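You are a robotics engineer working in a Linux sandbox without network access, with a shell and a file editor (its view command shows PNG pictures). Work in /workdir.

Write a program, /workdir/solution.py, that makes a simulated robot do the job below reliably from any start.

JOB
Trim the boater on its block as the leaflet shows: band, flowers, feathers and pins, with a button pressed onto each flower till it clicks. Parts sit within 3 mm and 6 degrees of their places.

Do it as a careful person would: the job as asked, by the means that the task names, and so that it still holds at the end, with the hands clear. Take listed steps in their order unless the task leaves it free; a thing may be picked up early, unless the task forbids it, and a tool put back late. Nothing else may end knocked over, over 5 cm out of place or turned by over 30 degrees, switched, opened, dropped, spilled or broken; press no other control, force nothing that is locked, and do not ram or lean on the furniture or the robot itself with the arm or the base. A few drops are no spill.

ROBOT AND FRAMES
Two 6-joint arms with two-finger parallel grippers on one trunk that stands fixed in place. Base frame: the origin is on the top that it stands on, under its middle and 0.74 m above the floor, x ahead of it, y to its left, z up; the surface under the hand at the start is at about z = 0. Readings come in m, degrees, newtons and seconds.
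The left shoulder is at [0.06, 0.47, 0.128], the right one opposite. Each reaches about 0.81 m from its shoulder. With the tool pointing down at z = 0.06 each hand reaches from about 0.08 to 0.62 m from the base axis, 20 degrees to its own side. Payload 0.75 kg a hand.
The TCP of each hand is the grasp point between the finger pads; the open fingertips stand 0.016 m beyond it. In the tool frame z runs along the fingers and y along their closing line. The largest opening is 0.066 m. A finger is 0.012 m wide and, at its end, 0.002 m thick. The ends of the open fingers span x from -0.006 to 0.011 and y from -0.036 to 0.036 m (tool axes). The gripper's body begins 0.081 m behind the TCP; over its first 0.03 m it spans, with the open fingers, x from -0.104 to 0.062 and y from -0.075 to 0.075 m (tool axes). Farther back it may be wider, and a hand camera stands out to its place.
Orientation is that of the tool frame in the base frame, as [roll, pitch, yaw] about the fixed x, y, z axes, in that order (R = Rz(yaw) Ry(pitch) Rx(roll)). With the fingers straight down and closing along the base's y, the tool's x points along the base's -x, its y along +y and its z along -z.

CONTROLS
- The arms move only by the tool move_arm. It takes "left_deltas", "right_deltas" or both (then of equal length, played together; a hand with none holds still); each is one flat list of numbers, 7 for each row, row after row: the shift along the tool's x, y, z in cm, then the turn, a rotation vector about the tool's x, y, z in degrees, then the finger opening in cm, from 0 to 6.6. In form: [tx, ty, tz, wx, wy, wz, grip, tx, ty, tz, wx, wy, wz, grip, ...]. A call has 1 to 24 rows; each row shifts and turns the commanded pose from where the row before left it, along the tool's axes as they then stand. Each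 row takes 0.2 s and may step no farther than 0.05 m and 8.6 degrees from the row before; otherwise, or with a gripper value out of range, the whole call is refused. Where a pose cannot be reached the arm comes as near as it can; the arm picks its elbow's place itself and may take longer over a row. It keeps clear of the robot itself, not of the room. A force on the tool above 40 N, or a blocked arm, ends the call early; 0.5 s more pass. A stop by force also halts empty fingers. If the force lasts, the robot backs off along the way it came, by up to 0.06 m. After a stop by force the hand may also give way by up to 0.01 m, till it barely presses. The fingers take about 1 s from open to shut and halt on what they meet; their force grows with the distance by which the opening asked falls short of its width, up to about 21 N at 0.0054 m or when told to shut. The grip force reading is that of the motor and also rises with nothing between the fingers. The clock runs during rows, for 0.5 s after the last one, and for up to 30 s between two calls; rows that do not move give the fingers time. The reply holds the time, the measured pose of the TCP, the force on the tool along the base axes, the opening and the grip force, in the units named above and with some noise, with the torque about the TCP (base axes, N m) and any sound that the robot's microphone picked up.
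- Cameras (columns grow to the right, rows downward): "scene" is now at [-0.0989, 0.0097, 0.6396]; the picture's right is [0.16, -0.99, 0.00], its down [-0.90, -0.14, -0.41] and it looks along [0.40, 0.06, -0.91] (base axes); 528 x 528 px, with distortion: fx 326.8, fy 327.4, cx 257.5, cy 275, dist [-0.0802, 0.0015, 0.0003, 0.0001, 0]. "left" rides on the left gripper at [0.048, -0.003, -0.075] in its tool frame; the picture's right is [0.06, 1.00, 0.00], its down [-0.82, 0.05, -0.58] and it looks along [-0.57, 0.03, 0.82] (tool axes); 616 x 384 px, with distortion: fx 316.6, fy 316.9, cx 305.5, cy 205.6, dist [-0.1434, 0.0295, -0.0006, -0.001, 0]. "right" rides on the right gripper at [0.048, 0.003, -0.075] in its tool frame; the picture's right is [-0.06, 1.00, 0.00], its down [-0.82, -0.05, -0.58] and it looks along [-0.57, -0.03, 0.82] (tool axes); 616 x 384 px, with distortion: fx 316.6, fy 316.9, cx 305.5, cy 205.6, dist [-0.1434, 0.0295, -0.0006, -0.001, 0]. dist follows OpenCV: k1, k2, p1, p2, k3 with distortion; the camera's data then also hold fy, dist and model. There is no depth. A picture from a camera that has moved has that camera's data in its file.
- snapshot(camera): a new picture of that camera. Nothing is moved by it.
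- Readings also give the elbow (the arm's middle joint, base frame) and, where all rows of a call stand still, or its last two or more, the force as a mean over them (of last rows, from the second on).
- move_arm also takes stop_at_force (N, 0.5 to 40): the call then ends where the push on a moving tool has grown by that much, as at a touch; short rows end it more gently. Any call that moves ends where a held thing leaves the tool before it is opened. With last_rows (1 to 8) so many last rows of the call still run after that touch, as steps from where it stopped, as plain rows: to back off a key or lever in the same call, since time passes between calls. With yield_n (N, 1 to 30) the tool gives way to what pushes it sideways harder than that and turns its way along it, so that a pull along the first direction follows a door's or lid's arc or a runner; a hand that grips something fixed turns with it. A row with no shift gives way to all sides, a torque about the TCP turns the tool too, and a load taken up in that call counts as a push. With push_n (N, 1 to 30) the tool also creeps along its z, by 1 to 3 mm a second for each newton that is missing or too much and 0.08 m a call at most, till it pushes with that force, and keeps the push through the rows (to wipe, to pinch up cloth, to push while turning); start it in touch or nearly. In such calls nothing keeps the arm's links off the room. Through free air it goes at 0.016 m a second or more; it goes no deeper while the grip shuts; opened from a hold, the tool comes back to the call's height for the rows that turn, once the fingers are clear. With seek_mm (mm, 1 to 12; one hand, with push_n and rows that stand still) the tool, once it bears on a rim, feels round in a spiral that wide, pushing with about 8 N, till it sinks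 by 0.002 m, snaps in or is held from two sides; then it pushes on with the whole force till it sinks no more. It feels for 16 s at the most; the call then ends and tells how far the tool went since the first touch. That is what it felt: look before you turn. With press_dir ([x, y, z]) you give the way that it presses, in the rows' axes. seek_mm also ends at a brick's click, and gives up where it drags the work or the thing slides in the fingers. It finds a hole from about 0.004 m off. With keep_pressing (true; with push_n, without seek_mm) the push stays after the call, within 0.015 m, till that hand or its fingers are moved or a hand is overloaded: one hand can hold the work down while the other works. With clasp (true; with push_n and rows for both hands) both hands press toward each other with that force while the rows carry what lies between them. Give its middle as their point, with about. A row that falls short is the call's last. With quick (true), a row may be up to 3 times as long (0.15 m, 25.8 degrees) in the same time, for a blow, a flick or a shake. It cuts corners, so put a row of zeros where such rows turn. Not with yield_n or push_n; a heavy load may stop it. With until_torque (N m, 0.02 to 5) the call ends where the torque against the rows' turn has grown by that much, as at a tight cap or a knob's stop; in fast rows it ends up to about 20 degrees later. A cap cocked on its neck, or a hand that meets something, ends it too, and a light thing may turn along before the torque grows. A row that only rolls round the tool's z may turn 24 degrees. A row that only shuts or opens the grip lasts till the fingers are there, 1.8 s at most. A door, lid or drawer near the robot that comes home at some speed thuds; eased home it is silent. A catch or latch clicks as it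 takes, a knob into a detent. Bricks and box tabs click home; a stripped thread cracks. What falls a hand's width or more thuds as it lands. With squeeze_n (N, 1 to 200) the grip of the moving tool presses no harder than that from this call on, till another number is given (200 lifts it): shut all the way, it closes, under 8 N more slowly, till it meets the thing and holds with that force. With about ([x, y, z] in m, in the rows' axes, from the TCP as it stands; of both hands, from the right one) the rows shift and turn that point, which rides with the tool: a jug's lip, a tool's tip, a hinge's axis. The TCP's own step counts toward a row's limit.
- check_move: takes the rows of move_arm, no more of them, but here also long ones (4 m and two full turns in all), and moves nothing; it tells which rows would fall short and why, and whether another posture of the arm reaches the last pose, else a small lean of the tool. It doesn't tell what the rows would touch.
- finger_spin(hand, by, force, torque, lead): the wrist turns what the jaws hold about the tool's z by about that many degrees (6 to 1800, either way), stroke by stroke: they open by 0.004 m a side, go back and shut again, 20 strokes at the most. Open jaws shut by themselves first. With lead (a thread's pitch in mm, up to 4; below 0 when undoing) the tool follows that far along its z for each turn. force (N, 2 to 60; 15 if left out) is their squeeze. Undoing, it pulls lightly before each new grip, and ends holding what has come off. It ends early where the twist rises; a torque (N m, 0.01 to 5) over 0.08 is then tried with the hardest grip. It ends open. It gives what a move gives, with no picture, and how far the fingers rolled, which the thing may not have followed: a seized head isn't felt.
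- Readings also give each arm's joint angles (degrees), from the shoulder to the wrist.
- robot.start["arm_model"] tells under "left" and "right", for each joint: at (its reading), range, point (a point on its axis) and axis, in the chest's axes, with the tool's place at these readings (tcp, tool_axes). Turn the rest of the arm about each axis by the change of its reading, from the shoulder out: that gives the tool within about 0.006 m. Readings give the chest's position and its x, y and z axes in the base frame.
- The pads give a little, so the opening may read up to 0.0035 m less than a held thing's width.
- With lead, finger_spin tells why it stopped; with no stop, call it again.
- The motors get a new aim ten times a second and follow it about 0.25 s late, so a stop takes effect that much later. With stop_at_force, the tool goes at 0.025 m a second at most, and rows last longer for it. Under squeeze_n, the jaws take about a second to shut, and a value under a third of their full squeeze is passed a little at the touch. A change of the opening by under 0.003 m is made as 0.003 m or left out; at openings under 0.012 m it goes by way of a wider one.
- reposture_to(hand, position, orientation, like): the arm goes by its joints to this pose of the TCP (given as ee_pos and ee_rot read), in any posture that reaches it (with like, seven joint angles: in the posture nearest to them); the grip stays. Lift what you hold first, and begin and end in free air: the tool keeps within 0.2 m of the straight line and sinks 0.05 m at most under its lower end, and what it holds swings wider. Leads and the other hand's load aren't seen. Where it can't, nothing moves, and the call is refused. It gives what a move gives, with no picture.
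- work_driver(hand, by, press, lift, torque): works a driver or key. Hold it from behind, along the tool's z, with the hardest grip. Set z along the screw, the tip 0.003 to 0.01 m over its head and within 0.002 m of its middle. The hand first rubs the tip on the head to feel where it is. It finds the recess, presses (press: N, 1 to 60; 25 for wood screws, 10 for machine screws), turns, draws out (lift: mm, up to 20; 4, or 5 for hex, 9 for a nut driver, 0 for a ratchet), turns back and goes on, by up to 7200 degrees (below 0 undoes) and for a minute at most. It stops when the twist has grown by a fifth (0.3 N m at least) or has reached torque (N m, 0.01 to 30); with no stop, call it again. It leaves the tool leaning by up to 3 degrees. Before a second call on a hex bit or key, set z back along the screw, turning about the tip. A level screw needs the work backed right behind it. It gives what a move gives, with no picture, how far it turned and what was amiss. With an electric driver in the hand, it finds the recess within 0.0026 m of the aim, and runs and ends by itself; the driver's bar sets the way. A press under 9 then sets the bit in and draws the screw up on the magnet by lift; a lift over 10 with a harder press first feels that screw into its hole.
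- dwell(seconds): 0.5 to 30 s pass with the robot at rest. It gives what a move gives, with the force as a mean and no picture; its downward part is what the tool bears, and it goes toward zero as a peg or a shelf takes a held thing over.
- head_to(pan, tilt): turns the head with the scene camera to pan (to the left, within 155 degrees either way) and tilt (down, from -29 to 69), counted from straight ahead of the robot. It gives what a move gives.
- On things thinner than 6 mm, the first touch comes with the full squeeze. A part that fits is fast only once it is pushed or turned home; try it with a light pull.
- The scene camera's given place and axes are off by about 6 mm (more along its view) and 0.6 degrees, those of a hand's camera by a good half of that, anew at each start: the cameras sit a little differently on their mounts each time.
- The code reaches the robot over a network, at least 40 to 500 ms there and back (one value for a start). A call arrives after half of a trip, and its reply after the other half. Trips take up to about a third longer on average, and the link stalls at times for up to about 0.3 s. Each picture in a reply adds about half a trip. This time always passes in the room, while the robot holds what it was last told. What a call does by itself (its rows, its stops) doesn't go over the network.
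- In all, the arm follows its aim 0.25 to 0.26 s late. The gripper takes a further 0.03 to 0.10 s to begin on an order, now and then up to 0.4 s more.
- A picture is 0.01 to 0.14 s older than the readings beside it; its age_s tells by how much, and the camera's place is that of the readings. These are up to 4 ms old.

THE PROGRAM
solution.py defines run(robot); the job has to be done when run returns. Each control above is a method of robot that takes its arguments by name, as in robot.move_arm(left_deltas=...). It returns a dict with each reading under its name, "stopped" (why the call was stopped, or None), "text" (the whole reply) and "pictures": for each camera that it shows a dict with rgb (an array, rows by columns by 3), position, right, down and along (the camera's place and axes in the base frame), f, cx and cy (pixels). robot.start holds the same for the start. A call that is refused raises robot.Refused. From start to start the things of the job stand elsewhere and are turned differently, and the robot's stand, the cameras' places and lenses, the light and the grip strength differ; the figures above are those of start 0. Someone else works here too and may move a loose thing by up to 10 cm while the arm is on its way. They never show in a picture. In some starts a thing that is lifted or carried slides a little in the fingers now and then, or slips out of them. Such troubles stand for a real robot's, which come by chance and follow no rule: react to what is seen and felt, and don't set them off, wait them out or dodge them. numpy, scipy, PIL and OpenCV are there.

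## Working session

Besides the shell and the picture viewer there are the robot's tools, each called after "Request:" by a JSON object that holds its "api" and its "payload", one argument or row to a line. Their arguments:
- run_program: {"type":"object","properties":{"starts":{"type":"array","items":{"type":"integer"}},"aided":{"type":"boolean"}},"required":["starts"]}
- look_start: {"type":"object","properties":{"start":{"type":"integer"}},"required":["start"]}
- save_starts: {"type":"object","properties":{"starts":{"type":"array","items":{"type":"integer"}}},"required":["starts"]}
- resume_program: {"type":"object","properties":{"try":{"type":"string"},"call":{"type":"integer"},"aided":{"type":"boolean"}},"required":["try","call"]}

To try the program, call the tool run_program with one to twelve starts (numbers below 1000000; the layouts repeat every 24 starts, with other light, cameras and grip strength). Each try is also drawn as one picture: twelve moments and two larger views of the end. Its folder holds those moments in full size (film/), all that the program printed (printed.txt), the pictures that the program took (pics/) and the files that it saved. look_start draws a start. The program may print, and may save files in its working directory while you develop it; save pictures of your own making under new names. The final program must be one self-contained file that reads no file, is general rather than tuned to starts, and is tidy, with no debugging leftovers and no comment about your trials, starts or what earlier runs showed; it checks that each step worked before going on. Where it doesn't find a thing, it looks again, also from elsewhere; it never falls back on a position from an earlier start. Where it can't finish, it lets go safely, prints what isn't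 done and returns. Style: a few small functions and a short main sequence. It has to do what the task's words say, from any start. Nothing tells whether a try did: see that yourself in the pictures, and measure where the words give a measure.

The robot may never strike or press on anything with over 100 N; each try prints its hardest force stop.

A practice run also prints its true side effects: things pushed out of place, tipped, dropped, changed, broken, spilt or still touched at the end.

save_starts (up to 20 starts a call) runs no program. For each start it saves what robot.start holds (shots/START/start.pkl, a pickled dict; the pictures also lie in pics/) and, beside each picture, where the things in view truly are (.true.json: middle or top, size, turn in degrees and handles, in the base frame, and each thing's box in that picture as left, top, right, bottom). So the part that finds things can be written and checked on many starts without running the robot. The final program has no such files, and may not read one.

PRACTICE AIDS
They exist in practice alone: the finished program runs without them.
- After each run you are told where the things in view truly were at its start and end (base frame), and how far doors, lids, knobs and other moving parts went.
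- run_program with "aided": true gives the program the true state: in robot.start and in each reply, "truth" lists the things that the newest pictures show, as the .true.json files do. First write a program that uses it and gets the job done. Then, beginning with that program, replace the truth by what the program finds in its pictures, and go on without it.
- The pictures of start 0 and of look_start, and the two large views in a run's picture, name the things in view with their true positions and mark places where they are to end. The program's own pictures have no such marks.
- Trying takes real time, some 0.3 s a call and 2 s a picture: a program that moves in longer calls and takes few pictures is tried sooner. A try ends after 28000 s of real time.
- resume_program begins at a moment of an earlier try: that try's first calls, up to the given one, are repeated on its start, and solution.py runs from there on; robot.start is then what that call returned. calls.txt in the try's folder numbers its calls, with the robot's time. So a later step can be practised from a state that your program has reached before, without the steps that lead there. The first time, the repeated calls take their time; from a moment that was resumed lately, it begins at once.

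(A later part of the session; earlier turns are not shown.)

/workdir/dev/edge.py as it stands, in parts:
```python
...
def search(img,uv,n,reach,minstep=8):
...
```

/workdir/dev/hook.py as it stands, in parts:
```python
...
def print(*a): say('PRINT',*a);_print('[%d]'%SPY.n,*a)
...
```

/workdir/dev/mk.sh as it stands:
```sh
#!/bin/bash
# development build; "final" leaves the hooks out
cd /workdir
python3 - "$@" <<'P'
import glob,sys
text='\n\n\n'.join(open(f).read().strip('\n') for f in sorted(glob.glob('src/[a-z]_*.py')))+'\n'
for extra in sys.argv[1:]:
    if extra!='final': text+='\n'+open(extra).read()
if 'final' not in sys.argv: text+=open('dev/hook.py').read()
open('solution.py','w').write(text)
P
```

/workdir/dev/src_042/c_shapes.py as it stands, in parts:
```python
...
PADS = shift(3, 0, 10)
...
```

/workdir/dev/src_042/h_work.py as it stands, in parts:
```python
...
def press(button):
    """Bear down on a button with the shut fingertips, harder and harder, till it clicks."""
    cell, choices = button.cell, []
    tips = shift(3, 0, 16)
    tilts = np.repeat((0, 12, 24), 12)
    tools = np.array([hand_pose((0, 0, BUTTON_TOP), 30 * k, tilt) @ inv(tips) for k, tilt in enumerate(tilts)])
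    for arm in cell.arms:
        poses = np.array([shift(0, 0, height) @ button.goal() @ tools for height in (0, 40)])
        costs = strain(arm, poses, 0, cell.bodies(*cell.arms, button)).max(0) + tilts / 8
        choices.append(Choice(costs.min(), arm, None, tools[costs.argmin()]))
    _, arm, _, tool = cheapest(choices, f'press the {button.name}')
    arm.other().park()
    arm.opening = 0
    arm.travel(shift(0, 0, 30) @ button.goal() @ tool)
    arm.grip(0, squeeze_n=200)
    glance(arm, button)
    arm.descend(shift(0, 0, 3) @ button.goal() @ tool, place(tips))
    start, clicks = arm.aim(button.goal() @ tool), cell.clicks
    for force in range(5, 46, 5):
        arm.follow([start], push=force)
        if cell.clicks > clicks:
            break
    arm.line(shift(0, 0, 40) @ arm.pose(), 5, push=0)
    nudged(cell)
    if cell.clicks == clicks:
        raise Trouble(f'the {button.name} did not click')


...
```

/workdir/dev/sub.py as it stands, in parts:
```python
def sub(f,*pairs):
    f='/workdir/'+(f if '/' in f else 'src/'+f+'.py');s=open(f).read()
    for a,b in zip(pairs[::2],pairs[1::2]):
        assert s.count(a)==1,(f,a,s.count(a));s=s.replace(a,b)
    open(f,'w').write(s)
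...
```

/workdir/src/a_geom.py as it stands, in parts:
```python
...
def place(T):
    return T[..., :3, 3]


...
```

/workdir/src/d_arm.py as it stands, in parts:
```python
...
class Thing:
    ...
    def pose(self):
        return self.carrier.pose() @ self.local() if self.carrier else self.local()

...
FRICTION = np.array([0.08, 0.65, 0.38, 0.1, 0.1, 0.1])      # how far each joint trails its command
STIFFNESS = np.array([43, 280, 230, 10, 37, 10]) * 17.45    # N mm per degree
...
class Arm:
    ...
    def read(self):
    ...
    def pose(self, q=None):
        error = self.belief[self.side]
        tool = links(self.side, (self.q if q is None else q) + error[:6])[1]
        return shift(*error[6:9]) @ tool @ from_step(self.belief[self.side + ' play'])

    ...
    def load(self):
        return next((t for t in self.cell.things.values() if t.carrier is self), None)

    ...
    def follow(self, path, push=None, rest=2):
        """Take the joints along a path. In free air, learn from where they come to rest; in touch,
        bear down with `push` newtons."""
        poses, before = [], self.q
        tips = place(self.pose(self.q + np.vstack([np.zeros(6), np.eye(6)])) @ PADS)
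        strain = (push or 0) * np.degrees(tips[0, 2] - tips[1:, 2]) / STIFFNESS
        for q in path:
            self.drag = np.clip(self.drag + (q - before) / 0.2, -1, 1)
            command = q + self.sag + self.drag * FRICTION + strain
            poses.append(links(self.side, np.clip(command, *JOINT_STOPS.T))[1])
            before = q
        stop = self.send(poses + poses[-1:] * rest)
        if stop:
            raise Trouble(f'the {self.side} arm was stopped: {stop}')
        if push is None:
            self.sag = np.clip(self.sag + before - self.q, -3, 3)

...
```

```bash
cd /workdir && cat src/f_parts.py; cat dev/lg.sh; ls runs | tail -30
```

```text
# ---------------------------------------------------------------- parts and how to hold them

# A grip is the tool's pose in the part's frame, where the part is `width` thick. Only a grip that
# `sets` is sure enough for putting the part in its place. From one that is too slanted, the part
# is let go on the table with a `lean`, to be taken anew.
Grip = namedtuple('Grip', 'tool cost opening width squeeze sets lean', defaults=[200, True, 0])
# A patch is a part's most telling spot of colour; without a colour, it has that of the part's name.
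Patch = namedtuple('Patch', 'colour middle radius')
# A part looks the same after each `period` of yaw (0 if it is round). Its `tip` meets its place when
# it is still `entry` above it. It is let go `drop` above it, as a part that is pressed on its seat
# jolts the hat, and may end `leeway` degrees off. In the hand, its distance from the camera may be
# mistaken by `illusion`. Each of its `tries` is an offset along and across the camera's sight, and
# how far the hand may be held back. `search` finds it on the table; `rights` are pinches that line it
# up. If it falls, it may come to `tilt` so far, show its `back` and need one of its `rescues` as a grip.
Kind = namedtuple('Kind', 'shape solids grips patch period tip entry drop leeway illusion tries search rights '
                          'tilt back rescues', defaults=[0, [(0, 0, 20)] * 2, None, (), 180, None, []])
BUTTON_TRIES = [(0, 0, 2.6), (-1.1, 0, 2.6), (1.1, 0, 2.6), (0, 1.1, 2.6), (0, -1.1, 2.6), (0, 0, 20)]
SHAFT_TRIES = [(0, 0, 20), (0, 0, 20), (2.2, 0, 20), (-2.2, 0, 20)]


def pinch(point, yaw, tilt=0, roll=0, short=0):
    return hand_pose(point, yaw, tilt, roll) @ shift(0, 0, -short) @ inv(PADS)


def low_pinches(steepest, *jaws):
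    """Grips on a flat thing, with the fingertips just off the ground. Those that lean most reach
    under the brim, but their camera sees too little of where the thing is to set it."""
    leans = (0, 0, 0), (15, 0, 0), (30, 0, 0), (42, 0, 0), (42, 0, 3), (15, 180, 0), (30, 180, 0)
    return [Grip(pinch((-short, 0, 1.5 + 7.8 * np.cos(np.radians(tilt - 40))), 0, tilt, roll),
                 (tilt / 30) ** 2 + roll / 180 + short / 2, *jaws, sets=roll or tilt <= steepest)
            for tilt, roll, short in leans]


def slanted_pinches(height, *jaws):
    """Grips on a flat thing from its edge and from its back."""
    return [Grip(pinch((0, 0, height), 0, tilt, short=3.5), min(tilt / 35, 5.5) ** 2, *jaws, sets=False,
                 lean=tilt - (52 if tilt < 110 else 72)) for tilt in range(60, 221, 20)]


def side_pinches(height, yaws, *jaws):
    """Grips on a slender thing that lies flat."""
    return [Grip(pinch((0, 0, height), yaw, tilt, short=2.5), tilt / 15, *jaws, sets=tilt < 70, lean=90 * (tilt > 70))
            for yaw in yaws for tilt in (48, 58, 75, 90, 110)]


def wall_pinches(angle):
    """Grips on the band's wall, at that angle from its bow."""
    x, y = np.cos(np.radians(angle)), np.sin(np.radians(angle))
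    normal = np.degrees(np.arctan2(y / 72.8, x / 83))
    return [Grip(pinch((83 * x, 72.8 * y, 14), normal + way), 2, 26, 3, sets=False) for way in (90, -90)]


TUBE_GRIPS = [Grip(pinch((-95, 0, 14), 0, tilt, roll), abs(tilt) / 12 + roll / 90, 64, 48, sets=not roll)
              for tilt in (-15, 0, 15, 30) for roll in (0, 180)]
WALL_GRIPS = [grip for angle in (50, 90, 130, 230, 270, 310) for grip in wall_pinches(angle)]
FLOWER_GRIPS = low_pinches(30, 54, 44.7, 3)
PEARL_GRIPS = [Grip(pinch((0, 0, 33), 0, tilt), tilt / 30, 28, 14.5) for tilt in (0, 12, 25)]
VANE_GRIPS = [Grip(shift(0, 2.7, 68) @ turn('x', -4) @ pinch((0, 0, 0), yaw, tilt), 0, 24, 6.3, 10, False)
              for yaw in (0, 180) for tilt in (15, 30, 45, 55)]
FERRULE_GRIPS = [Grip(pinch((0, 0, 12), yaw, tilt), 0, 22, 10, 4)
                 for yaw in (-120, -90, -60, 45, 90, 105, 120) for tilt in (50, 60)]
KINDS = {
    'band': Kind(BAND, solids(np.vstack([drum(85, 75, 0, BAND_TOP), oval(40, 35, 0)]), BOW, LUGS), TUBE_GRIPS + WALL_GRIPS,
                 Patch('navy', (0, 0, 13), 85), period=360, tip=0, entry=CROWN_TOP - BRIM_TOP, drop=2.5, leeway=0.8,
                 search=Survey.band, rights=TUBE_GRIPS[::2], tilt=45),
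    'flower': Kind(FLOWER, solids(lathe((23, 0), (23, 5), (15, FLOWER_TOP))), FLOWER_GRIPS,
                   Patch(None, (0, 0, 5), 20), period=60, tip=0, entry=PEG_TOP - BRIM_TOP, drop=9, leeway=4, illusion=2,
                   search=Survey.flower, rights=FLOWER_GRIPS[:3], back=FLOWER_BACK, rescues=slanted_pinches(4, 54, 44.7, 3)),
    'button': Kind(BUTTON, solids(*BUTTON[0].pieces), low_pinches(15, 28, 18), Patch('gilt', (0, 0, 7), 8), period=0,
                   tip=0, entry=PEG_TOP - BRIM_TOP - FLOWER_TOP, drop=2, leeway=20, illusion=12, tries=BUTTON_TRIES,
                   search=Survey.button, back=BUTTON_BACK, rescues=slanted_pinches(6, 28, 17)),
    'pin': Kind(PIN, solids(PEARL, lathe((4, 0), (3, 28)), SHAFT), PEARL_GRIPS, Patch('gilt', (0, 0, 13), 12), period=0,
                tip=-SHAFT_LENGTH, entry=SHAFT_LENGTH, drop=8, leeway=6, illusion=12, tries=SHAFT_TRIES,
                tilt=150, rescues=side_pinches(33, [0], 28, 14.5)),
    'feather': Kind(None, solids(FERRULE, np.vstack(VANE), SHAFT), VANE_GRIPS + FERRULE_GRIPS,
                    Patch(None, (0, 2.7, 62), 35), period=360, tip=-SHAFT_LENGTH, entry=SHAFT_LENGTH, drop=8, leeway=3.5,
                    illusion=5, tries=SHAFT_TRIES, rights=VANE_GRIPS, tilt=150,
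                    rescues=side_pinches(12, range(0, 360, 30), 22, 10, 4))}


class Part(Thing):
    """A thing that belongs at the pose `spot` on its `seat`; a button also has a flower as its `base`."""

    def __init__(self, cell, name, seat, spot, base=None):
        self.kind = KINDS[name.split()[-1]]
        super().__init__(cell, name, self.kind.shape or PLUMES[name.split()[0]], self.kind.solids)
        self.seat, self.spot, self.grip, self.seen, self.troubles, self.settings = seat, spot, None, False, 0, 0
        self.base, self.known, self.fumbled, self.slim = base, False, False, self.kind.tip != 0 or self.kind.period == 0
        self.colour = self.kind.patch.colour or name.split()[0]
        self.grips, self.turns, self.lost = self.kind.grips, turn('z', np.arange(0, 360, self.kind.period or 30)), None

    def stray(self):
        """Note that it may from now on lie anyhow, and so may any button that could be taken for it."""
        T = self.pose()
        for part in self.cell.things.values():
            if part is self or self.base and part.shape is self.shape:
                part.lost, part.seen, part.grips = T, False, self.kind.grips + self.kind.rescues
                part.turns = turn('z', np.arange(0, 360, self.kind.period or 15))

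    def mark(self, T):
        """Where its patch is if it has the pose T."""
        return apply(T, [self.kind.patch.middle])[0]

    def stands(self):
        """Whether it stands upright on the table."""
        return not self.carrier and abs(self.pose()[2, 3]) < 3 and self.pose()[2, 2] > 0.998

    def goal(self):
        return self.seat.pose() @ self.spot

    def holder(self):
        return self.carrier if isinstance(self.carrier, Arm) else None

    def look(self, eye):
        """Felt and feathers are squashed by the fingers."""
        shape = self.kind.back if eye[2] < 0 and self.kind.back else self.shape
        if self.holder() and self.grip.squeeze < 200:
            return squashed(shape, self.local()[1, :3], np.clip(self.carrier.width / self.grip.width, 0.6, 1))
        return shape

    def spread(self, sigma):
        """A picture tells nothing of how a button is turned."""
        return sigma * np.where(np.arange(6) < 3, 1, 0.05 if self.kind is KINDS['button'] else 1)

    def rest(self, T, seat):
        """Believe it let go at T on a seat, or on the table. A peg leaves a flower little play."""
        play = 0.4 if seat and self.kind is KINDS['flower'] else 1
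        self.put(T, self.spread(np.array([play, play, 1, 2.5, 2.5, 3])), seat)

    def sits(self, way=2.8, angle=None):
        """Whether it is in its place, with a margin for what the cameras cannot tell."""
        if self.carrier is not self.seat:
            return False
        off = inv(self.goal()) @ self.pose()
        yaw = wrap(heading(off), self.kind.period) if self.kind.period else 0
        turned = np.hypot(yaw, np.degrees(np.arccos(min(off[2, 2], 1))))
        return norm(place(off)) < way and turned < (angle or self.kind.leeway + 0.4 * (self.settings - 1))


def leaflet(cell):
    """The things of the job, and its parts in the order of the leaflet's steps. Those that later
    steps may disturb come up a second time, to be checked."""
    hat = Thing(cell, 'hat', hat_shape(PEGS.values()), HAT_SOLIDS)
    holder = Thing(cell, 'holder', HOLDER, solids(HOLDER_BLOCK))
    for number in range(3):
        Thing(cell, f'easel {number}', EASEL, EASEL_SOLIDS)
    band = Part(cell, 'band', hat, shift(0, 0, BRIM_TOP) @ turn('z', -90))
    flowers = [Part(cell, f'{colour} flower', hat, shift(*peg, BRIM_TOP) @ turn('z', 30)) for colour, peg in PEGS.items()]
    buttons = [Part(cell, f'{flower.name}\'s button', hat, flower.spot @ shift(0, 0, FLOWER_TOP + 1), flower)
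               for flower in flowers]
    pins = [Part(cell, name, band, shift(*tube)) for name, tube in zip(('first pin', 'second pin'), PLAIN_TUBES)]
    feathers = [Part(cell, name, band, shift(*tube) @ turn('z', 90))
                for name, tube in zip(('green feather', 'purple feather'), BOW_TUBES[::-1])]
    for part in pins + feathers:
        part.put(shift(HOLES[part.name], 0, HOLDER_TOP), (1, 1, 0.3, 2, 2, 2), holder)
    return [band, *flowers, *buttons, *flowers, band, *(pins + feathers) * 2]
#!/bin/bash
# run from to [width]
awk -F'[][]' -v a=$2 -v b=$3 '$2>=a&&$2<=b' /workdir/runs/$1/log.txt | sed -E 's/ 0\.[0-4][0-9]\(0\.0\)/ ./g; s/ +/ /g; s/\[ /[/g; s/flower.s //' | cut -c1-${4:-190}
042_start309
043_start307
044_start307
045_start307
046_start307
047_start307
048_start300
048_start301
048_start302
048_start303
048_start304
048_start305
048_start306
048_start307
049_start300
049_start301
049_start302
049_start303
049_start304
049_start305
049_start306
049_start307
050_start221
051_start111
051_start139
051_start221
051_start303
051_start304
051_start306
051_start307
```

```bash
cd /workdir && grep -n "purple feather" runs/042_start303/log.txt | sed -E 's/ 0\.[0-4][0-9]\(0\.0\)/ ./g; s/ +/ /g; s/\[ /[/g' | cut -c1-220 | tail -22; for s in 300 301 302 303 304 305 306 308 309; do echo $s; grep -E "rest.*(green|purple) feather" runs/042_start$s/log.txt | tail -2 | sed -E 's/.*(green|purple)/\1/; s/ +/ /g'; done; ls runs/042_start303
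```

```text
292:[657] rest 1.00(1.3) . . . . . 0.97(2.0) 0.86(1.5) purple feather [417.1 319.8 28.5] yaw -88.2 tilt 0.2 off [63.9 387.4 -19.8 0.4 0. -89.5]
293:[657] inspected purple feather False
294:[657] GRIP purple feather left 2 8.8
295:[660] first l 0.97(0.8) . 0.92(1.9) 0.92(0.9) 0.91(0.1) 0.89(1.7) 1.00(0.1) 0.99(1.1) purple feather [417.8 320.1 27.9] yaw -85.8 tilt 0.2
296:[660] GRIP purple feather left 2 7.9
297:[662] glance l 0.94(0.5) . . 0.92(0.2) 0.93(0.1) 0.98(0.6) 0.89(0.5) purple feather [417.8 320.3 27.9] yaw -86.0 tilt 0.2
300:[669] hold l 0.94(0.5) . . 0.92(0.2) 0.93(0.1) 0.98(0.6) 0.89(0.5) purple feather [419.5 322.3 84.5] yaw -85.6 tilt 0.5 | in hand [-1.2 0.1 1. 0. -0.1 -0.1] w3.2
302:[672] hold l 0.94(0.5) . . 0.92(0.2) 0.93(0.1) 0.98(0.6) 0.89(0.5) purple feather [248.7 -0.2 167.7] yaw -89.8 tilt 0.7 | in hand [-1.2 0.1 1. 0. -0.1 -0.1] w3.2
303:[675] glance r . . . . . . 0.94(2.3) purple feather [249.5 -0.9 167. ] yaw -88.9 tilt 1.3
304:[677] glance r . . . . . . 0.84(0.4) purple feather [249.3 -0.9 167.3] yaw -88.0 tilt 1.4
307:[690] hold r 0.95(0.3) . . 0.75(1.2) . 0.96(2.1) 0.88(0.2) purple feather [361.6 -69.4 106.3] yaw 1.9 tilt 1.1 | in hand [0.4 -0.5 0.7 0. 0.1 -0.2] w7.8
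309:[695] hold r 0.93(0.5) . . 0.74(0.3) 0.93(0.4) 0.88(0.1) 0.87(0.2) purple feather [363.2 -67.6 82.2] yaw 3.0 tilt 0.7 | in hand [0.5 -0.5 0.8 -0.1 0.2 0.1] w7.8
311:[698] hold r 0.96(0.2) . . 0.74(0.1) 0.92(0.1) 0.80(0.1) 0.85(0.4) purple feather [362.2 -68.1 75.1] yaw 3.2 tilt 1.2 | in hand [0.4 -0.5 0.6 -0.1 0.3 0.2] w7.8
313:[702] hold r 1.00(0.1) . . 0.77(0.1) 0.87(0.1) 0.84(1.1) 0.87(3.0) purple feather [362.1 -68.9 60. ] yaw 3.8 tilt 1.6 | in hand [0.3 -1. 0.7 -0.9 0.3 0.8] w7.8
314:[706] rest 0.93(0.3) . . 0.92(1.2) 0.84(1.0) 0.97(0.4) 0.86(0.7) purple feather [362.3 -69.8 50.9] yaw 5.5 tilt 1.3 off [-0.6 0. -0.2 -0.9 -0.1 3. ]
322:[716] rest 0.93(0.7) 0.96(0.2) . . . 0.51(0.0) 0.92(0.4) purple feather [361.8 -69.7 50.3] yaw 0.8 tilt 2.5 off [0. -0. -0.3 0.6 2.1 0. ]
323:[716] inspected purple feather True
300
green feather [ 317.6 -120.6 50. ] yaw -1.0 tilt 0.7 off [-0.3 0.2 -0. 0.5 -0.5 -0.7]
purple feather [ 355.5 -120.6 50.1] yaw 3.1 tilt 0.7 off [-0.5 -0.1 0.4 0.2 -1. 3.1]
301
purple feather [ 308.9 -128.5 50.9] yaw 1.6 tilt 7.1 off [ 0.7 0.6 -0. 0.6 -6.9 -0. ]
purple feather [ 308.6 -128.1 50.1] yaw 1.6 tilt 0.6 off [-1.8 0. -1.1 0.8 -0.2 -1.8]
302
green feather [328. -69.1 51.7] yaw -2.4 tilt 3.8 off [ 2. -0.1 1.2 -4.2 -0.7 1. ]
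purple feather [366.7 -69.4 51.1] yaw -1.6 tilt 2.6 off [-0.7 0.4 0.9 0.7 1.6 -0.7]
303
green feather [323.7 -69.7 51. ] yaw -1.8 tilt 0.2 off [ 0.8 0.3 0.1 0.3 -0.1 -2.5]
purple feather [361.8 -69.7 50.3] yaw 0.8 tilt 2.5 off [ 0. -0. -0.3 0.6 2.1 0. ]
304
purple feather [360.8 -67.8 50.9] yaw 4.4 tilt 0.2 off [-1.6 0.1 0.7 0.1 -0.7 4.6]
purple feather [361.6 -67.8 50.5] yaw 1.3 tilt 0.3 off [ 0. 0.4 0.3 0.2 -0.2 1.7]
305
purple feather [366.1 -79.2 51. ] yaw 4.0 tilt 0.6 off [-1.4 -0.3 0.8 -0.2 -0.4 4.3]
purple feather [366.2 -79.1 50.8] yaw 3.4 tilt 0.3 off [-0.3 -0. 0.2 0.3 -0.1 3.6]
306
purple feather [354.9 -77.5 50.5] yaw 5.4 tilt 0.3 off [-0.8 -0.2 0.1 0.1 -0.5 5.3]
purple feather [355.6 -77.8 50.5] yaw 2.8 tilt 0.5 off [-0.6 -0.4 -0.1 0.5 -0.5 2. ]
308
purple feather [366.7 -82.3 50.4] yaw 5.8 tilt 0.3 off [-0.9 -0. 0.8 0.1 -0.5 5.8]
purple feather [367.4 -82.4 50.5] yaw 0.3 tilt 0.5 off [ 1.5 -0. 1. 0.3 -0.5 1.4]
309
purple feather [347.7 -77.1 49.8] yaw 3.5 tilt 2.4 off [ 0.2 0.5 -0.6 0.6 -2.5 4. ]
purple feather [347. -77.7 50.8] yaw 3.5 tilt 0.1 off [-0.3 -0.1 0.3 0.1 -0.1 3.8]
calls.txt
dump.pk
film
film.png
log.txt
pics
printed.txt
solution.py
```

```bash
cd /workdir && cat runs/042_start303/printed.txt | cut -c1-400; bash dev/lg.sh 042_start303 706 730 220; ls runs | sed 's/_start.*//' | uniq -c | tail -25 | tr '\n' ' '
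```

```text
[720] The boater is trimmed.
[720] calls 720 pictures 156 time 1397.1 cpu 176 MB 507
[706] rest 0.93(0.3) . . 0.92(1.2) 0.84(1.0) 0.97(0.4) 0.86(0.7) purple feather [362.3 -69.8 50.9] yaw 5.5 tilt 1.3 off [-0.6 0. -0.2 -0.9 -0.1 3. ]
[706] let go hat band
[710] rest 0.98(0.6) 0.96(0.6) . 1.00(0.4) 0.89(0.1) 0.78(1.1) 0.93(1.1) first pin [356.1 118.9 50.3] yaw -88.1 tilt 2.4 off [0.6 -0.9 0.2 -2.1 0.8 0. ]
[710] inspected first pin True
[712] rest 0.98(0.6) 0.82(0.2) 0.89(0.2) 0.97(0.3) 0.88(0.0) 0.86(0.3) 0.88(0.9) second pin [318.5 117.6 50.4] yaw -88.9 tilt 1.4 off [0.2 -0.7 0.1 -1.1 0.7 -0.6]
[712] inspected second pin True
[714] rest 0.98(0.7) 0.96(0.5) . . . 0.89(1.1) 0.85(1.0) green feather [323.7 -69.7 51. ] yaw -1.8 tilt 0.2 off [0.8 0.3 0.1 0.3 -0.1 -2.5]
[714] inspected green feather True
[716] rest 0.93(0.7) 0.96(0.2) . . . 0.51(0.0) 0.92(0.4) purple feather [361.8 -69.7 50.3] yaw 0.8 tilt 2.5 off [0. -0. -0.3 0.6 2.1 0. ]
[716] inspected purple feather True
[720] PRINT The boater is trimmed.
[720] PRINT calls 720 pictures 156 time 1397.1 cpu 176 MB 507
      8 027       8 028       2 029      10 030      10 031      10 032      10 033       8 034       8 035       1 036      10 037       1 038       1 039       8 040       1 041      10 042       1 043       1 044       1 045       1 046       1 047       8 048       8 049       1 050       7 051 
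```

```bash
cd /workdir && for d in runs/0{30,31,33,37,38,39,40,41}_start*; do l=$(grep -h "hat yaw" $d/printed.txt 2>/dev/null | sed -E 's/.*(gfe.*)/\1/'); [ -n "$l" ] && echo "$d $l"; done | head -70
```

```text
runs/030_start100 gfe 0,-0,0 y0 t0 | pfe 0,-0,0 y-1 t0
runs/030_start108 gfe 0,-0,0 y0 t0 | pfe 0,-0,0 y0 t0
runs/030_start110 gfe 0,-0,0 y0 t0 | pfe -1,-2,0 y1 t0
runs/030_start111 [614] hat yaw 0 | bba -1,-2,0 y0 t0 | rfl -0,1,0 y1 t0 | yfl -0,-0,0 y-2 t0 | pfl -1,0,0 y-9 t0 BAD | bfl -21,14,2 y12 t171 BAD | rbu -0,1,0 y0 t0 | ybu -0,-0,0 y0 t0
runs/030_start112 gfe -0,-0,0 y0 t0 | pfe -0,-0,0 y-2 t0
runs/030_start113 [903] hat yaw 0 | bba 1,0,0 y1 t0 | rfl -0,-0,0 y0 t0 | yfl -0,-0,0 y0 t0 | pfl 1,-1,0 y0 t0 | bfl 2,-1,0 y0 t0 | rbu -0,1,0 y0 t0 | ybu -0,-0,0 y0 t0 | pbu 1,-1,0 y0 t0
runs/030_start114 gfe 0,-1,0 y-3 t0 | pfe 0,-1,0 y-1 t0
runs/030_start115 gfe -1,-1,0 y0 t2 | pfe -2,-3,0 y-1 t0 BAD
runs/030_start116 gfe -1,-1,0 y-2 t0 | pfe -1,-1,0 y-1 t0
runs/030_start58 [559] hat yaw 2 | bba -0,0,5 y0 t2 BAD | rfl -11,-8,-2 y15 t2 BAD | yfl 2,-67,6 y3 t2 BAD | pfl -3,70,8 y9 t2 BAD | bfl -1,0,4 y2 t2 BAD
runs/031_start111 [981] hat yaw 0 | bba 0,2,0 y0 t0 | rfl -1,1,0 y24 t0 BAD | yfl -0,1,0 y0 t0 | pfl -0,0,0 y-2 t0 | bfl -0,-1,0 y0 t0 | rbu -1,1,0 y0 t0 | ybu -122,-61,-37 y0 t180 BAD
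runs/031_start113 gfe 0,-2,0 y-1 t0 | pfe 0,-2,0 y-2 t0
runs/031_start117 gfe 1,-3,0 y1 t0 | pfe 1,-2,0 y0 t0
runs/031_start118 [608] hat yaw 1 | bba 1,1,0 y-1 t0 | rfl -44,434,230 y-21 t25 BAD | yfl 0,-1,0 y1 t0 | pfl 0,-1,0 y0 t0 | bfl 0,-1,0 y1 t0
runs/031_start119 gfe 0,-2,0 y1 t0 | pfe 0,-2,0 y-1 t0
runs/031_start120 gfe 0,0,0 y1 t0 | pfe 0,-1,0 y-1 t0
runs/031_start121 gfe 0,-1,0 y0 t0 | pfe 0,-2,0 y-1 t0
runs/031_start122 gfe -2,-1,0 y-3 t0 | pfe -2,-2,0 y-2 t0
runs/031_start123 gfe 27,-9,-8 y-7 t30 BAD
runs/031_start58 gfe -1,-2,0 y1 t0
runs/037_start132 [869] hat yaw 1 | bba -0,1,0 y0 t0 | rfl -1,1,0 y-1 t0 | yfl -1,1,0 y-1 t0 | pfl -1,1,0 y2 t0 | bfl -1,-1,0 y1 t0 | rbu 0,1,0 y0 t0 | ybu -1,0,0 y0 t0 | pbu -1,1,0 y0 t0
runs/037_start133 gfe 1,-1,0 y0 t0 | pfe 1,-2,0 y-1 t0
runs/037_start134 gfe 0,0,0 y5 t0 | pfe 0,0,0 y4 t0
runs/037_start135 gfe 2,-2,0 y1 t0 | pfe 2,-1,0 y0 t0
runs/037_start136 gfe 0,0,0 y-3 t0 | pfe 0,-1,0 y-1 t0
runs/037_start137 gfe 1,-1,0 y0 t0 | pfe 1,-1,0 y1 t0
runs/037_start138 [234] hat yaw 0 | bba 0,0,0 y0 t0 | rfl -0,1,0 y-1 t0 | yfl -0,-3,14 y8 t46 BAD
runs/037_start139 gfe -0,-0,0 y0 t0 | pfe 1,-1,0 y0 t0
runs/037_start140 gfe -1,0,0 y4 t0 | pfe -1,1,0 y2 t0
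runs/037_start141 gfe -1,1,0 y0 t0 | pfe -1,0,0 y1 t0
runs/038_start139 [430] hat yaw 2 | bba 1,-1,0 y4 t0 | rfl -0,-1,0 y-6 t0 | yfl -0,-2,0 y0 t0 | pfl 0,-0,0 y1 t0
runs/039_start139 [68] hat yaw -1 | rfl 1,-0,0 y-1 t0
runs/040_start220 gfe 2,-2,0 y-1 t0 | pfe 1,-0,0 y-4 t0
runs/040_start221 gfe 4,-2,0 y1 t0 BAD | pfe 4,-1,0 y1 t0 BAD
runs/040_start222 gfe -1,-1,0 y3 t0 | pfe -1,-0,0 y-1 t0
runs/040_start223 gfe 1,-1,0 y-1 t0 | pfe 1,-1,0 y1 t0
runs/040_start224 gfe 0,-2,0 y-1 t0 | pfe 0,-1,0 y1 t0
runs/040_start225 gfe -1,-1,0 y-2 t0 | pfe -1,-1,0 y0 t0
runs/040_start226 gfe 1,-0,0 y0 t0 | pfe 1,0,0 y-1 t0
runs/040_start227 gfe 2,1,0 y-2 t0 | pfe -223,-10,-88 y-27 t96 BAD
```

```bash
cd /workdir && cat > dev/q1.py <<'E'
import re,glob,numpy as np
for d in sorted(glob.glob('runs/0[34][0-9]_start*')):
    if int(d[5:8]) not in (32,33,37,40,42): continue
    try: L=open(d+'/log.txt').read().split('\n')
    except: continue
    for i,l in enumerate(L):
        if ' let go' in l and 'feather' in L[i-1] and 'rest' in L[i-1]:
            name=re.search(r'(green|purple)',L[i-1]).group(1)
            h=[x for x in L[:i-1] if ' hold ' in x][-1]
            g=[x for x in L[:i-1] if 'meeting' in x or 'GRIP' in x][-1]
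            def y(x):
                b=float(re.search(r'yaw (-?[\d.]+)',x).group(1));t=re.search(r'TRUE \[[^\]]*\] (-?[\d.]+)',x)
                return b,float(t.group(1)) if t else np.nan
            off=re.search(r'off \[([^\]]*)\]',L[i-1])
            if not off: continue
            off=[float(v) for v in off.group(1).split()]
            print(d[5:].replace('_start','/'),name[0],g.split()[1][:4],g.split()[2] if 'meet' in g else '','hold %.1f/%.1f'%y(h),'rest %.1f/%.1f'%y(L[i-1]),'off %.1f'%off[5])
E
python3 dev/q1.py | awk '{printf "%s%s", $0, (NR%2?"   ||  ":"\n")}' | tail -50
```

```text
037/135 g meet 21 hold 4.0/-2.0 rest -1.2/2.0 off -3.0   ||  037/135 p meet 21 hold 4.0/-2.0 rest 3.7/0.0 off 1.2
037/136 g meet 19 hold 0.7/4.0 rest 0.8/5.0 off 2.7   ||  037/136 p meet 21 hold -0.6/-3.0 rest -1.0/-1.0 off 0.0
037/136 g meet 21 hold -0.6/-3.0 rest -8.4/-3.0 off -5.7   ||  037/136 g meet 21 hold -0.6/-3.0 rest -2.1/-2.0 off -1.1
037/136 g meet 21 hold -0.6/-3.0 rest -5.1/-3.0 off -1.9   ||  037/137 g meet 19 hold 2.4/-1.0 rest 2.3/1.0 off 2.1
037/137 p meet 21 hold 0.5/-1.0 rest 2.1/2.0 off 0.9   ||  037/137 g meet 21 hold 0.5/-1.0 rest -0.7/0.0 off -1.9
037/137 p meet 21 hold 0.5/-1.0 rest 0.2/1.0 off 0.2   ||  037/139 g meet 19 hold -0.3/-2.0 rest -1.3/-1.0 off -0.6
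037/139 p meet 21 hold 0.6/-2.0 rest -1.8/-2.0 off -1.5   ||  037/139 p meet 21 hold 0.6/-2.0 rest -4.4/-1.0 off -2.4
037/140 g meet 19 hold 2.4/3.0 rest 2.2/5.0 off 1.4   ||  037/140 p meet 21 hold 2.7/1.0 rest 4.2/3.0 off 2.7
037/141 g meet 19 hold 1.4/0.0 rest 1.2/2.0 off 1.1   ||  037/141 p meet 21 hold 0.8/3.0 rest 3.0/5.0 off 1.9
037/141 g meet 21 hold 0.8/3.0 rest 0.5/0.0 off 1.1   ||  037/141 g meet 21 hold 0.8/3.0 rest -4.9/0.0 off -4.6
037/141 g meet 21 hold 0.8/3.0 rest -3.5/0.0 off -3.3   ||  037/141 p meet 21 hold 0.8/3.0 rest 5.0/1.0 off 5.1
037/141 p meet 21 hold 0.8/3.0 rest 1.2/1.0 off 1.3   ||  040/220 g meet 15 hold 1.3/1.0 rest 2.6/1.0 off 2.1
040/220 p meet 17 hold 0.2/-2.0 rest 0.1/-3.0 off -0.8   ||  040/220 g meet 17 hold 0.2/-2.0 rest 3.1/2.0 off 1.8
040/220 g meet 17 hold 0.2/-2.0 rest 2.5/1.0 off 1.4   ||  040/220 g meet 17 hold 0.2/-2.0 rest 2.4/1.0 off 1.1
040/220 g meet 17 hold 0.2/-2.0 rest 1.5/0.0 off 0.6   ||  040/220 g meet 17 hold 0.2/-2.0 rest 6.0/0.0 off 4.4
040/221 g meet 21 hold 4.2/1.0 rest 3.9/4.0 off 0.0   ||  040/221 p meet 21 hold 5.4/4.0 rest 5.8/6.0 off 0.6
040/221 g meet 21 hold 5.4/4.0 rest 1.7/4.0 off -2.0   ||  040/221 p meet 21 hold 5.4/4.0 rest -0.7/3.0 off -4.7
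040/221 p meet 21 hold 5.4/4.0 rest 5.5/4.0 off 1.7   ||  040/221 p meet 21 hold 5.4/4.0 rest 5.7/3.0 off 1.7
040/222 g GRIP  hold 1.6/3.0 rest 0.7/3.0 off -0.0   ||  040/222 p meet 17 hold 0.9/1.0 rest 0.9/0.0 off 0.6
040/222 g meet 17 hold 0.9/1.0 rest -3.0/-1.0 off -5.7   ||  040/222 g meet 17 hold 0.9/1.0 rest -0.2/4.0 off -0.9
040/223 g meet 19 hold 0.3/2.0 rest 2.3/4.0 off 1.9   ||  040/223 p meet 21 hold 2.4/-1.0 rest 2.2/1.0 off 1.3
040/223 g meet 21 hold 2.4/-1.0 rest 0.4/-1.0 off 1.3   ||  040/223 p meet 21 hold 2.4/-1.0 rest 0.2/1.0 off 0.3
040/224 g meet 21 hold 1.3/0.0 rest 2.9/2.0 off 1.4   ||  040/224 p meet 21 hold 2.0/0.0 rest 2.8/2.0 off 1.2
040/224 g meet 21 hold 2.0/0.0 rest -0.9/0.0 off -1.8   ||  040/225 g meet 19 hold -0.1/1.0 rest 1.2/2.0 off 1.9
040/225 p meet 21 hold -0.6/-2.0 rest -0.6/0.0 off -0.6   ||  040/225 g meet 21 hold -0.6/-2.0 rest -3.3/-1.0 off -1.8
040/225 p meet 21 hold -0.6/-2.0 rest 2.5/1.0 off 3.4   ||  040/225 p meet 21 hold -0.6/-2.0 rest 2.4/0.0 off 2.3
040/226 g meet 21 hold -0.0/-2.0 rest 1.6/0.0 off 1.2   ||  040/226 p meet 21 hold 1.2/-2.0 rest 1.8/0.0 off 0.7
040/226 g meet 21 hold 1.2/-2.0 rest 0.1/-1.0 off 0.7   ||  040/226 p meet 21 hold 1.2/-2.0 rest -1.0/-2.0 off 0.6
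040/227 g meet 19 hold -1.0/-2.0 rest -1.0/-1.0 off 0.5   ||  040/227 g GRIP  hold -90.0/-89.0 rest -4.4/-3.0 off -2.1
042/300 g meet 19 hold 2.4/nan rest 0.6/nan off 0.1   ||  042/300 p meet 21 hold 2.6/nan rest 2.8/nan off 1.4
042/300 p meet 21 hold 2.6/nan rest -2.5/nan off -3.1   ||  042/300 g meet 21 hold 2.6/nan rest -1.0/nan off -0.7
042/301 g meet 19 hold 2.4/nan rest 4.8/nan off 3.5   ||  042/301 g meet 19 hold 2.4/nan rest 0.0/nan off -1.0
042/301 p meet 21 hold 1.5/nan rest 3.4/nan off 1.6   ||  042/301 g meet 21 hold 1.5/nan rest -3.2/nan off -3.4
042/301 p meet 21 hold 1.5/nan rest 3.0/nan off 2.2   ||  042/301 p meet 21 hold 1.5/nan rest 3.3/nan off 3.2
042/301 p meet 21 hold 1.5/nan rest 1.6/nan off -0.0   ||  042/301 p meet 21 hold 1.5/nan rest 1.6/nan off -1.8
042/302 g meet 19 hold -0.8/nan rest 0.4/nan off 1.4   ||  042/302 p meet 21 hold 1.0/nan rest 1.3/nan off 1.7
042/302 g meet 21 hold 1.0/nan rest -0.4/nan off 2.1   ||  042/302 g meet 21 hold 1.0/nan rest -2.2/nan off 1.2
042/302 g meet 21 hold 1.0/nan rest -2.4/nan off 1.0   ||  042/303 g meet 21 hold 3.3/nan rest 4.5/nan off 2.5
042/303 g meet 21 hold 3.3/nan rest 0.6/nan off -0.9   ||  042/303 p meet 21 hold 3.8/nan rest 5.5/nan off 3.0
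042/304 g meet 21 hold -0.1/nan rest -0.2/nan off -0.4   ||  042/304 p meet 21 hold 1.7/nan rest 6.1/nan off 5.4
042/304 p meet 21 hold 1.7/nan rest -0.6/nan off 0.1   ||  042/304 p meet 21 hold 1.7/nan rest 1.3/nan off 1.7
042/305 g meet 21 hold -0.6/nan rest 2.5/nan off 2.4   ||  042/305 p meet 21 hold 1.2/nan rest 3.3/nan off 2.8
042/305 p meet 21 hold 1.2/nan rest 2.5/nan off 0.4   ||  042/305 p meet 21 hold 1.2/nan rest -0.1/nan off 0.8
042/305 g meet 21 hold 1.2/nan rest 2.1/nan off 2.4   ||  042/305 p meet 21 hold 1.2/nan rest 3.4/nan off 3.6
042/306 g meet 19 hold -0.3/nan rest 0.5/nan off 0.3   ||  042/306 p meet 21 hold 0.8/nan rest 1.0/nan off 0.3
042/306 g meet 21 hold 0.8/nan rest -0.0/nan off 0.2   ||  042/306 p meet 21 hold 0.8/nan rest 2.8/nan off 2.0
042/308 g meet 15 hold 0.7/nan rest 1.5/nan off 1.0   ||  042/308 p meet 21 hold 1.2/nan rest 3.2/nan off 1.5
042/308 g meet 21 hold 1.2/nan rest -0.6/nan off -0.2   ||  042/308 p meet 21 hold 1.2/nan rest 0.3/nan off 1.4
042/309 g meet 19 hold -0.1/nan rest 2.5/nan off 2.5   ||  042/309 p meet 21 hold 0.3/nan rest 0.7/nan off -0.3
042/309 g meet 21 hold 0.3/nan rest 2.3/nan off 3.1   ||  042/309 p meet 21 hold 0.3/nan rest 3.5/nan off 3.8
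```

```bash
cd /workdir && cat > dev/q2.py <<'E'
import pickle,glob,numpy as np,sys
for d in sorted(sum((glob.glob('runs/%s_start*'%r) for r in sys.argv[1:]),[])):
    try: L=pickle.load(open(d+'/dump.pk','rb'))['log']
    except Exception as e: continue
    out=[]
    for i,(n,name,kw,o) in enumerate(L):
        h=str(o.get('heard'))
        if 'snap' in h or 'click' in h:
            side=[k for k in kw if k.endswith('_deltas')]
            if not side: continue
            side=side[0][:-7];k=0
            while L[i-k][1]=='move_arm' and len(L[i-k][2].get(side+'_deltas',()))==21 and k<12: k+=1
            out.append('%s%d:%.0f'%(side[0],5*k,o[side+'_wrist_force'][2]))
    print(d[5:],*out)
E
python3 dev/q2.py 037 040 042
```

```text
037_start132 l25:24 r45:30 r25:23
037_start133 r40:32 l25:17 r35:28 r5:13
037_start134 l15:15 r35:23 r30:25 r20:18
037_start135 l35:30 r35:29 r20:19 r20:17
037_start136 l50:30 r25:25 r25:24 r20:20
037_start137 l35:32 r50:35 r30:29 r40:18
037_start138
037_start139 l25:19 r60:22 r35:24 r55:23
037_start140 l15:15 l15:16 r0:5 r10:2 r30:30
037_start141 l10:11 r30:20 r20:19 r30:29
040_start220 l40:30 l20:13 l30:24 r30:20
040_start221 r55:0 r25:15 r30:19 r30:25
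040_start222 l40:17 r40:18
040_start223 l35:18 l35:21 r25:14 r10:12
040_start224 l35:28 l10:10 l40:17 r45:24
040_start225 l40:30 r55:24 r35:28 r50:26
040_start226 l20:15 r30:19 l30:19 r40:25
040_start227 l15:13 r15:21
042_start300 l25:19 r10:11 r30:28 r25:21
042_start301 r40:20 r40:24 r25:18 r35:27
042_start302 l30:20 r30:22 r25:16 r50:30
042_start303 l45:28 r20:11 r15:15 r30:23
042_start304 l20:22 r60:21 r15:14 r25:25
042_start305 l30:19 r40:13 l25:17 r30:29
042_start306 l35:32 r35:20 r30:21 r40:22
042_start307
042_start308 l25:24 l15:15 r30:14 r40:19
042_start309 l15:14 r20:17 r30:24 r25:23
```

```bash
cd /workdir && python3 - <<'E'
exec(open('dev/sub.py').read())
sub('d_arm','''        bear down with `push` newtons."""
        poses, before = [], self.q
        tips = place(self.pose(self.q + np.vstack([np.zeros(6), np.eye(6)])) @ PADS)
        strain = (push or 0) * np.degrees(tips[0, 2] - tips[1:, 2]) / STIFFNESS
        for q in path:
            self.drag = np.clip(self.drag + (q - before) / 0.2, -1, 1)
            command = q + self.sag + self.drag * FRICTION + strain
''','''        bear down with `push` newtons, all the way or point by point."""
        poses, before = [], self.q
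        tips = place(self.pose(self.q + np.vstack([np.zeros(6), np.eye(6)])) @ PADS)
        strain = np.degrees(tips[0, 2] - tips[1:, 2]) / STIFFNESS
        for q, force in zip(path, np.broadcast_to(push or 0, len(path))):
            self.drag = np.clip(self.drag + (q - before) / 0.2, -1, 1)
            command = q + self.sag + self.drag * FRICTION + force * strain
''')
sub('h_work','''    """Bear down on a button with the shut fingertips, harder and harder, till it clicks."""''',
'''    """Give a button short pushes with the shut fingertips, each harder than the last, till it clicks."""''',
'''    for force in range(5, 46, 5):
        arm.follow([start], push=force)
''','''    for force in (30, 38, 46):
        arm.follow([start] * 4, push=(force / 2, force, force, 0), rest=0)
''')
E
cat dev/sub.py; cat src/a_geom.py | head -40
```

```text
def sub(f,*pairs):
    f='/workdir/'+(f if '/' in f else 'src/'+f+'.py');s=open(f).read()
    for a,b in zip(pairs[::2],pairs[1::2]):
        assert s.count(a)==1,(f,a,s.count(a));s=s.replace(a,b)
    open(f,'w').write(s)
def between(f,a,b,new):
    f='/workdir/'+(f if '/' in f else 'src/'+f+'.py');s=open(f).read();assert s.count(a)==1,a;i=s.index(a);j=s.index(b,i) if b else len(s)
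    open(f,'w').write(s[:i]+new+s[j:])
"""Trim a boater as its leaflet shows: band, flowers, press buttons, pins, feathers.

Lengths are in millimetres, angles in degrees, poses are 4 x 4 matrices. The arms' readings
are some degrees off, so every picture is used to refine one joint estimate of the arms' errors
and of the parts' poses, by laying the parts' known outlines on the edges in the picture.
"""
from collections import namedtuple
from contextlib import suppress
from functools import partial
from operator import itemgetter

import cv2
import numpy as np
from scipy.spatial import ConvexHull
from scipy.spatial.transform import Rotation

norm = np.linalg.norm
inv = np.linalg.inv
rng = np.random.default_rng(0)


# ---------------------------------------------------------------- geometry

def shift(x=0.0, y=0.0, z=0.0):
    T = np.eye(4)
    T[:3, 3] = x, y, z
    return T


def turn(axis, degrees):
    """Rotation about 'x', 'y' or 'z'; an array of angles gives a stack of poses."""
    i, j = {'x': (1, 2), 'y': (2, 0), 'z': (0, 1)}[axis]
    a = np.radians(degrees)
    T = np.tile(np.eye(4), np.shape(a) + (1, 1))
    T[..., i, i] = T[..., j, j] = np.cos(a)
    T[..., j, i], T[..., i, j] = np.sin(a), -np.sin(a)
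    return T


def from_step(step):
```

```bash
cd /workdir && python3 - <<'E'
exec(open('dev/sub.py').read())
sub('h_work','''arm.follow([start] * 4, push=(force / 2, force, force, 0), rest=0)''','''arm.follow([start] * 5, push=(10, force, force, force, 0), rest=0)''')
E
dev/mk.sh && python3 -c "import solution"
```

```text
(no output)
```

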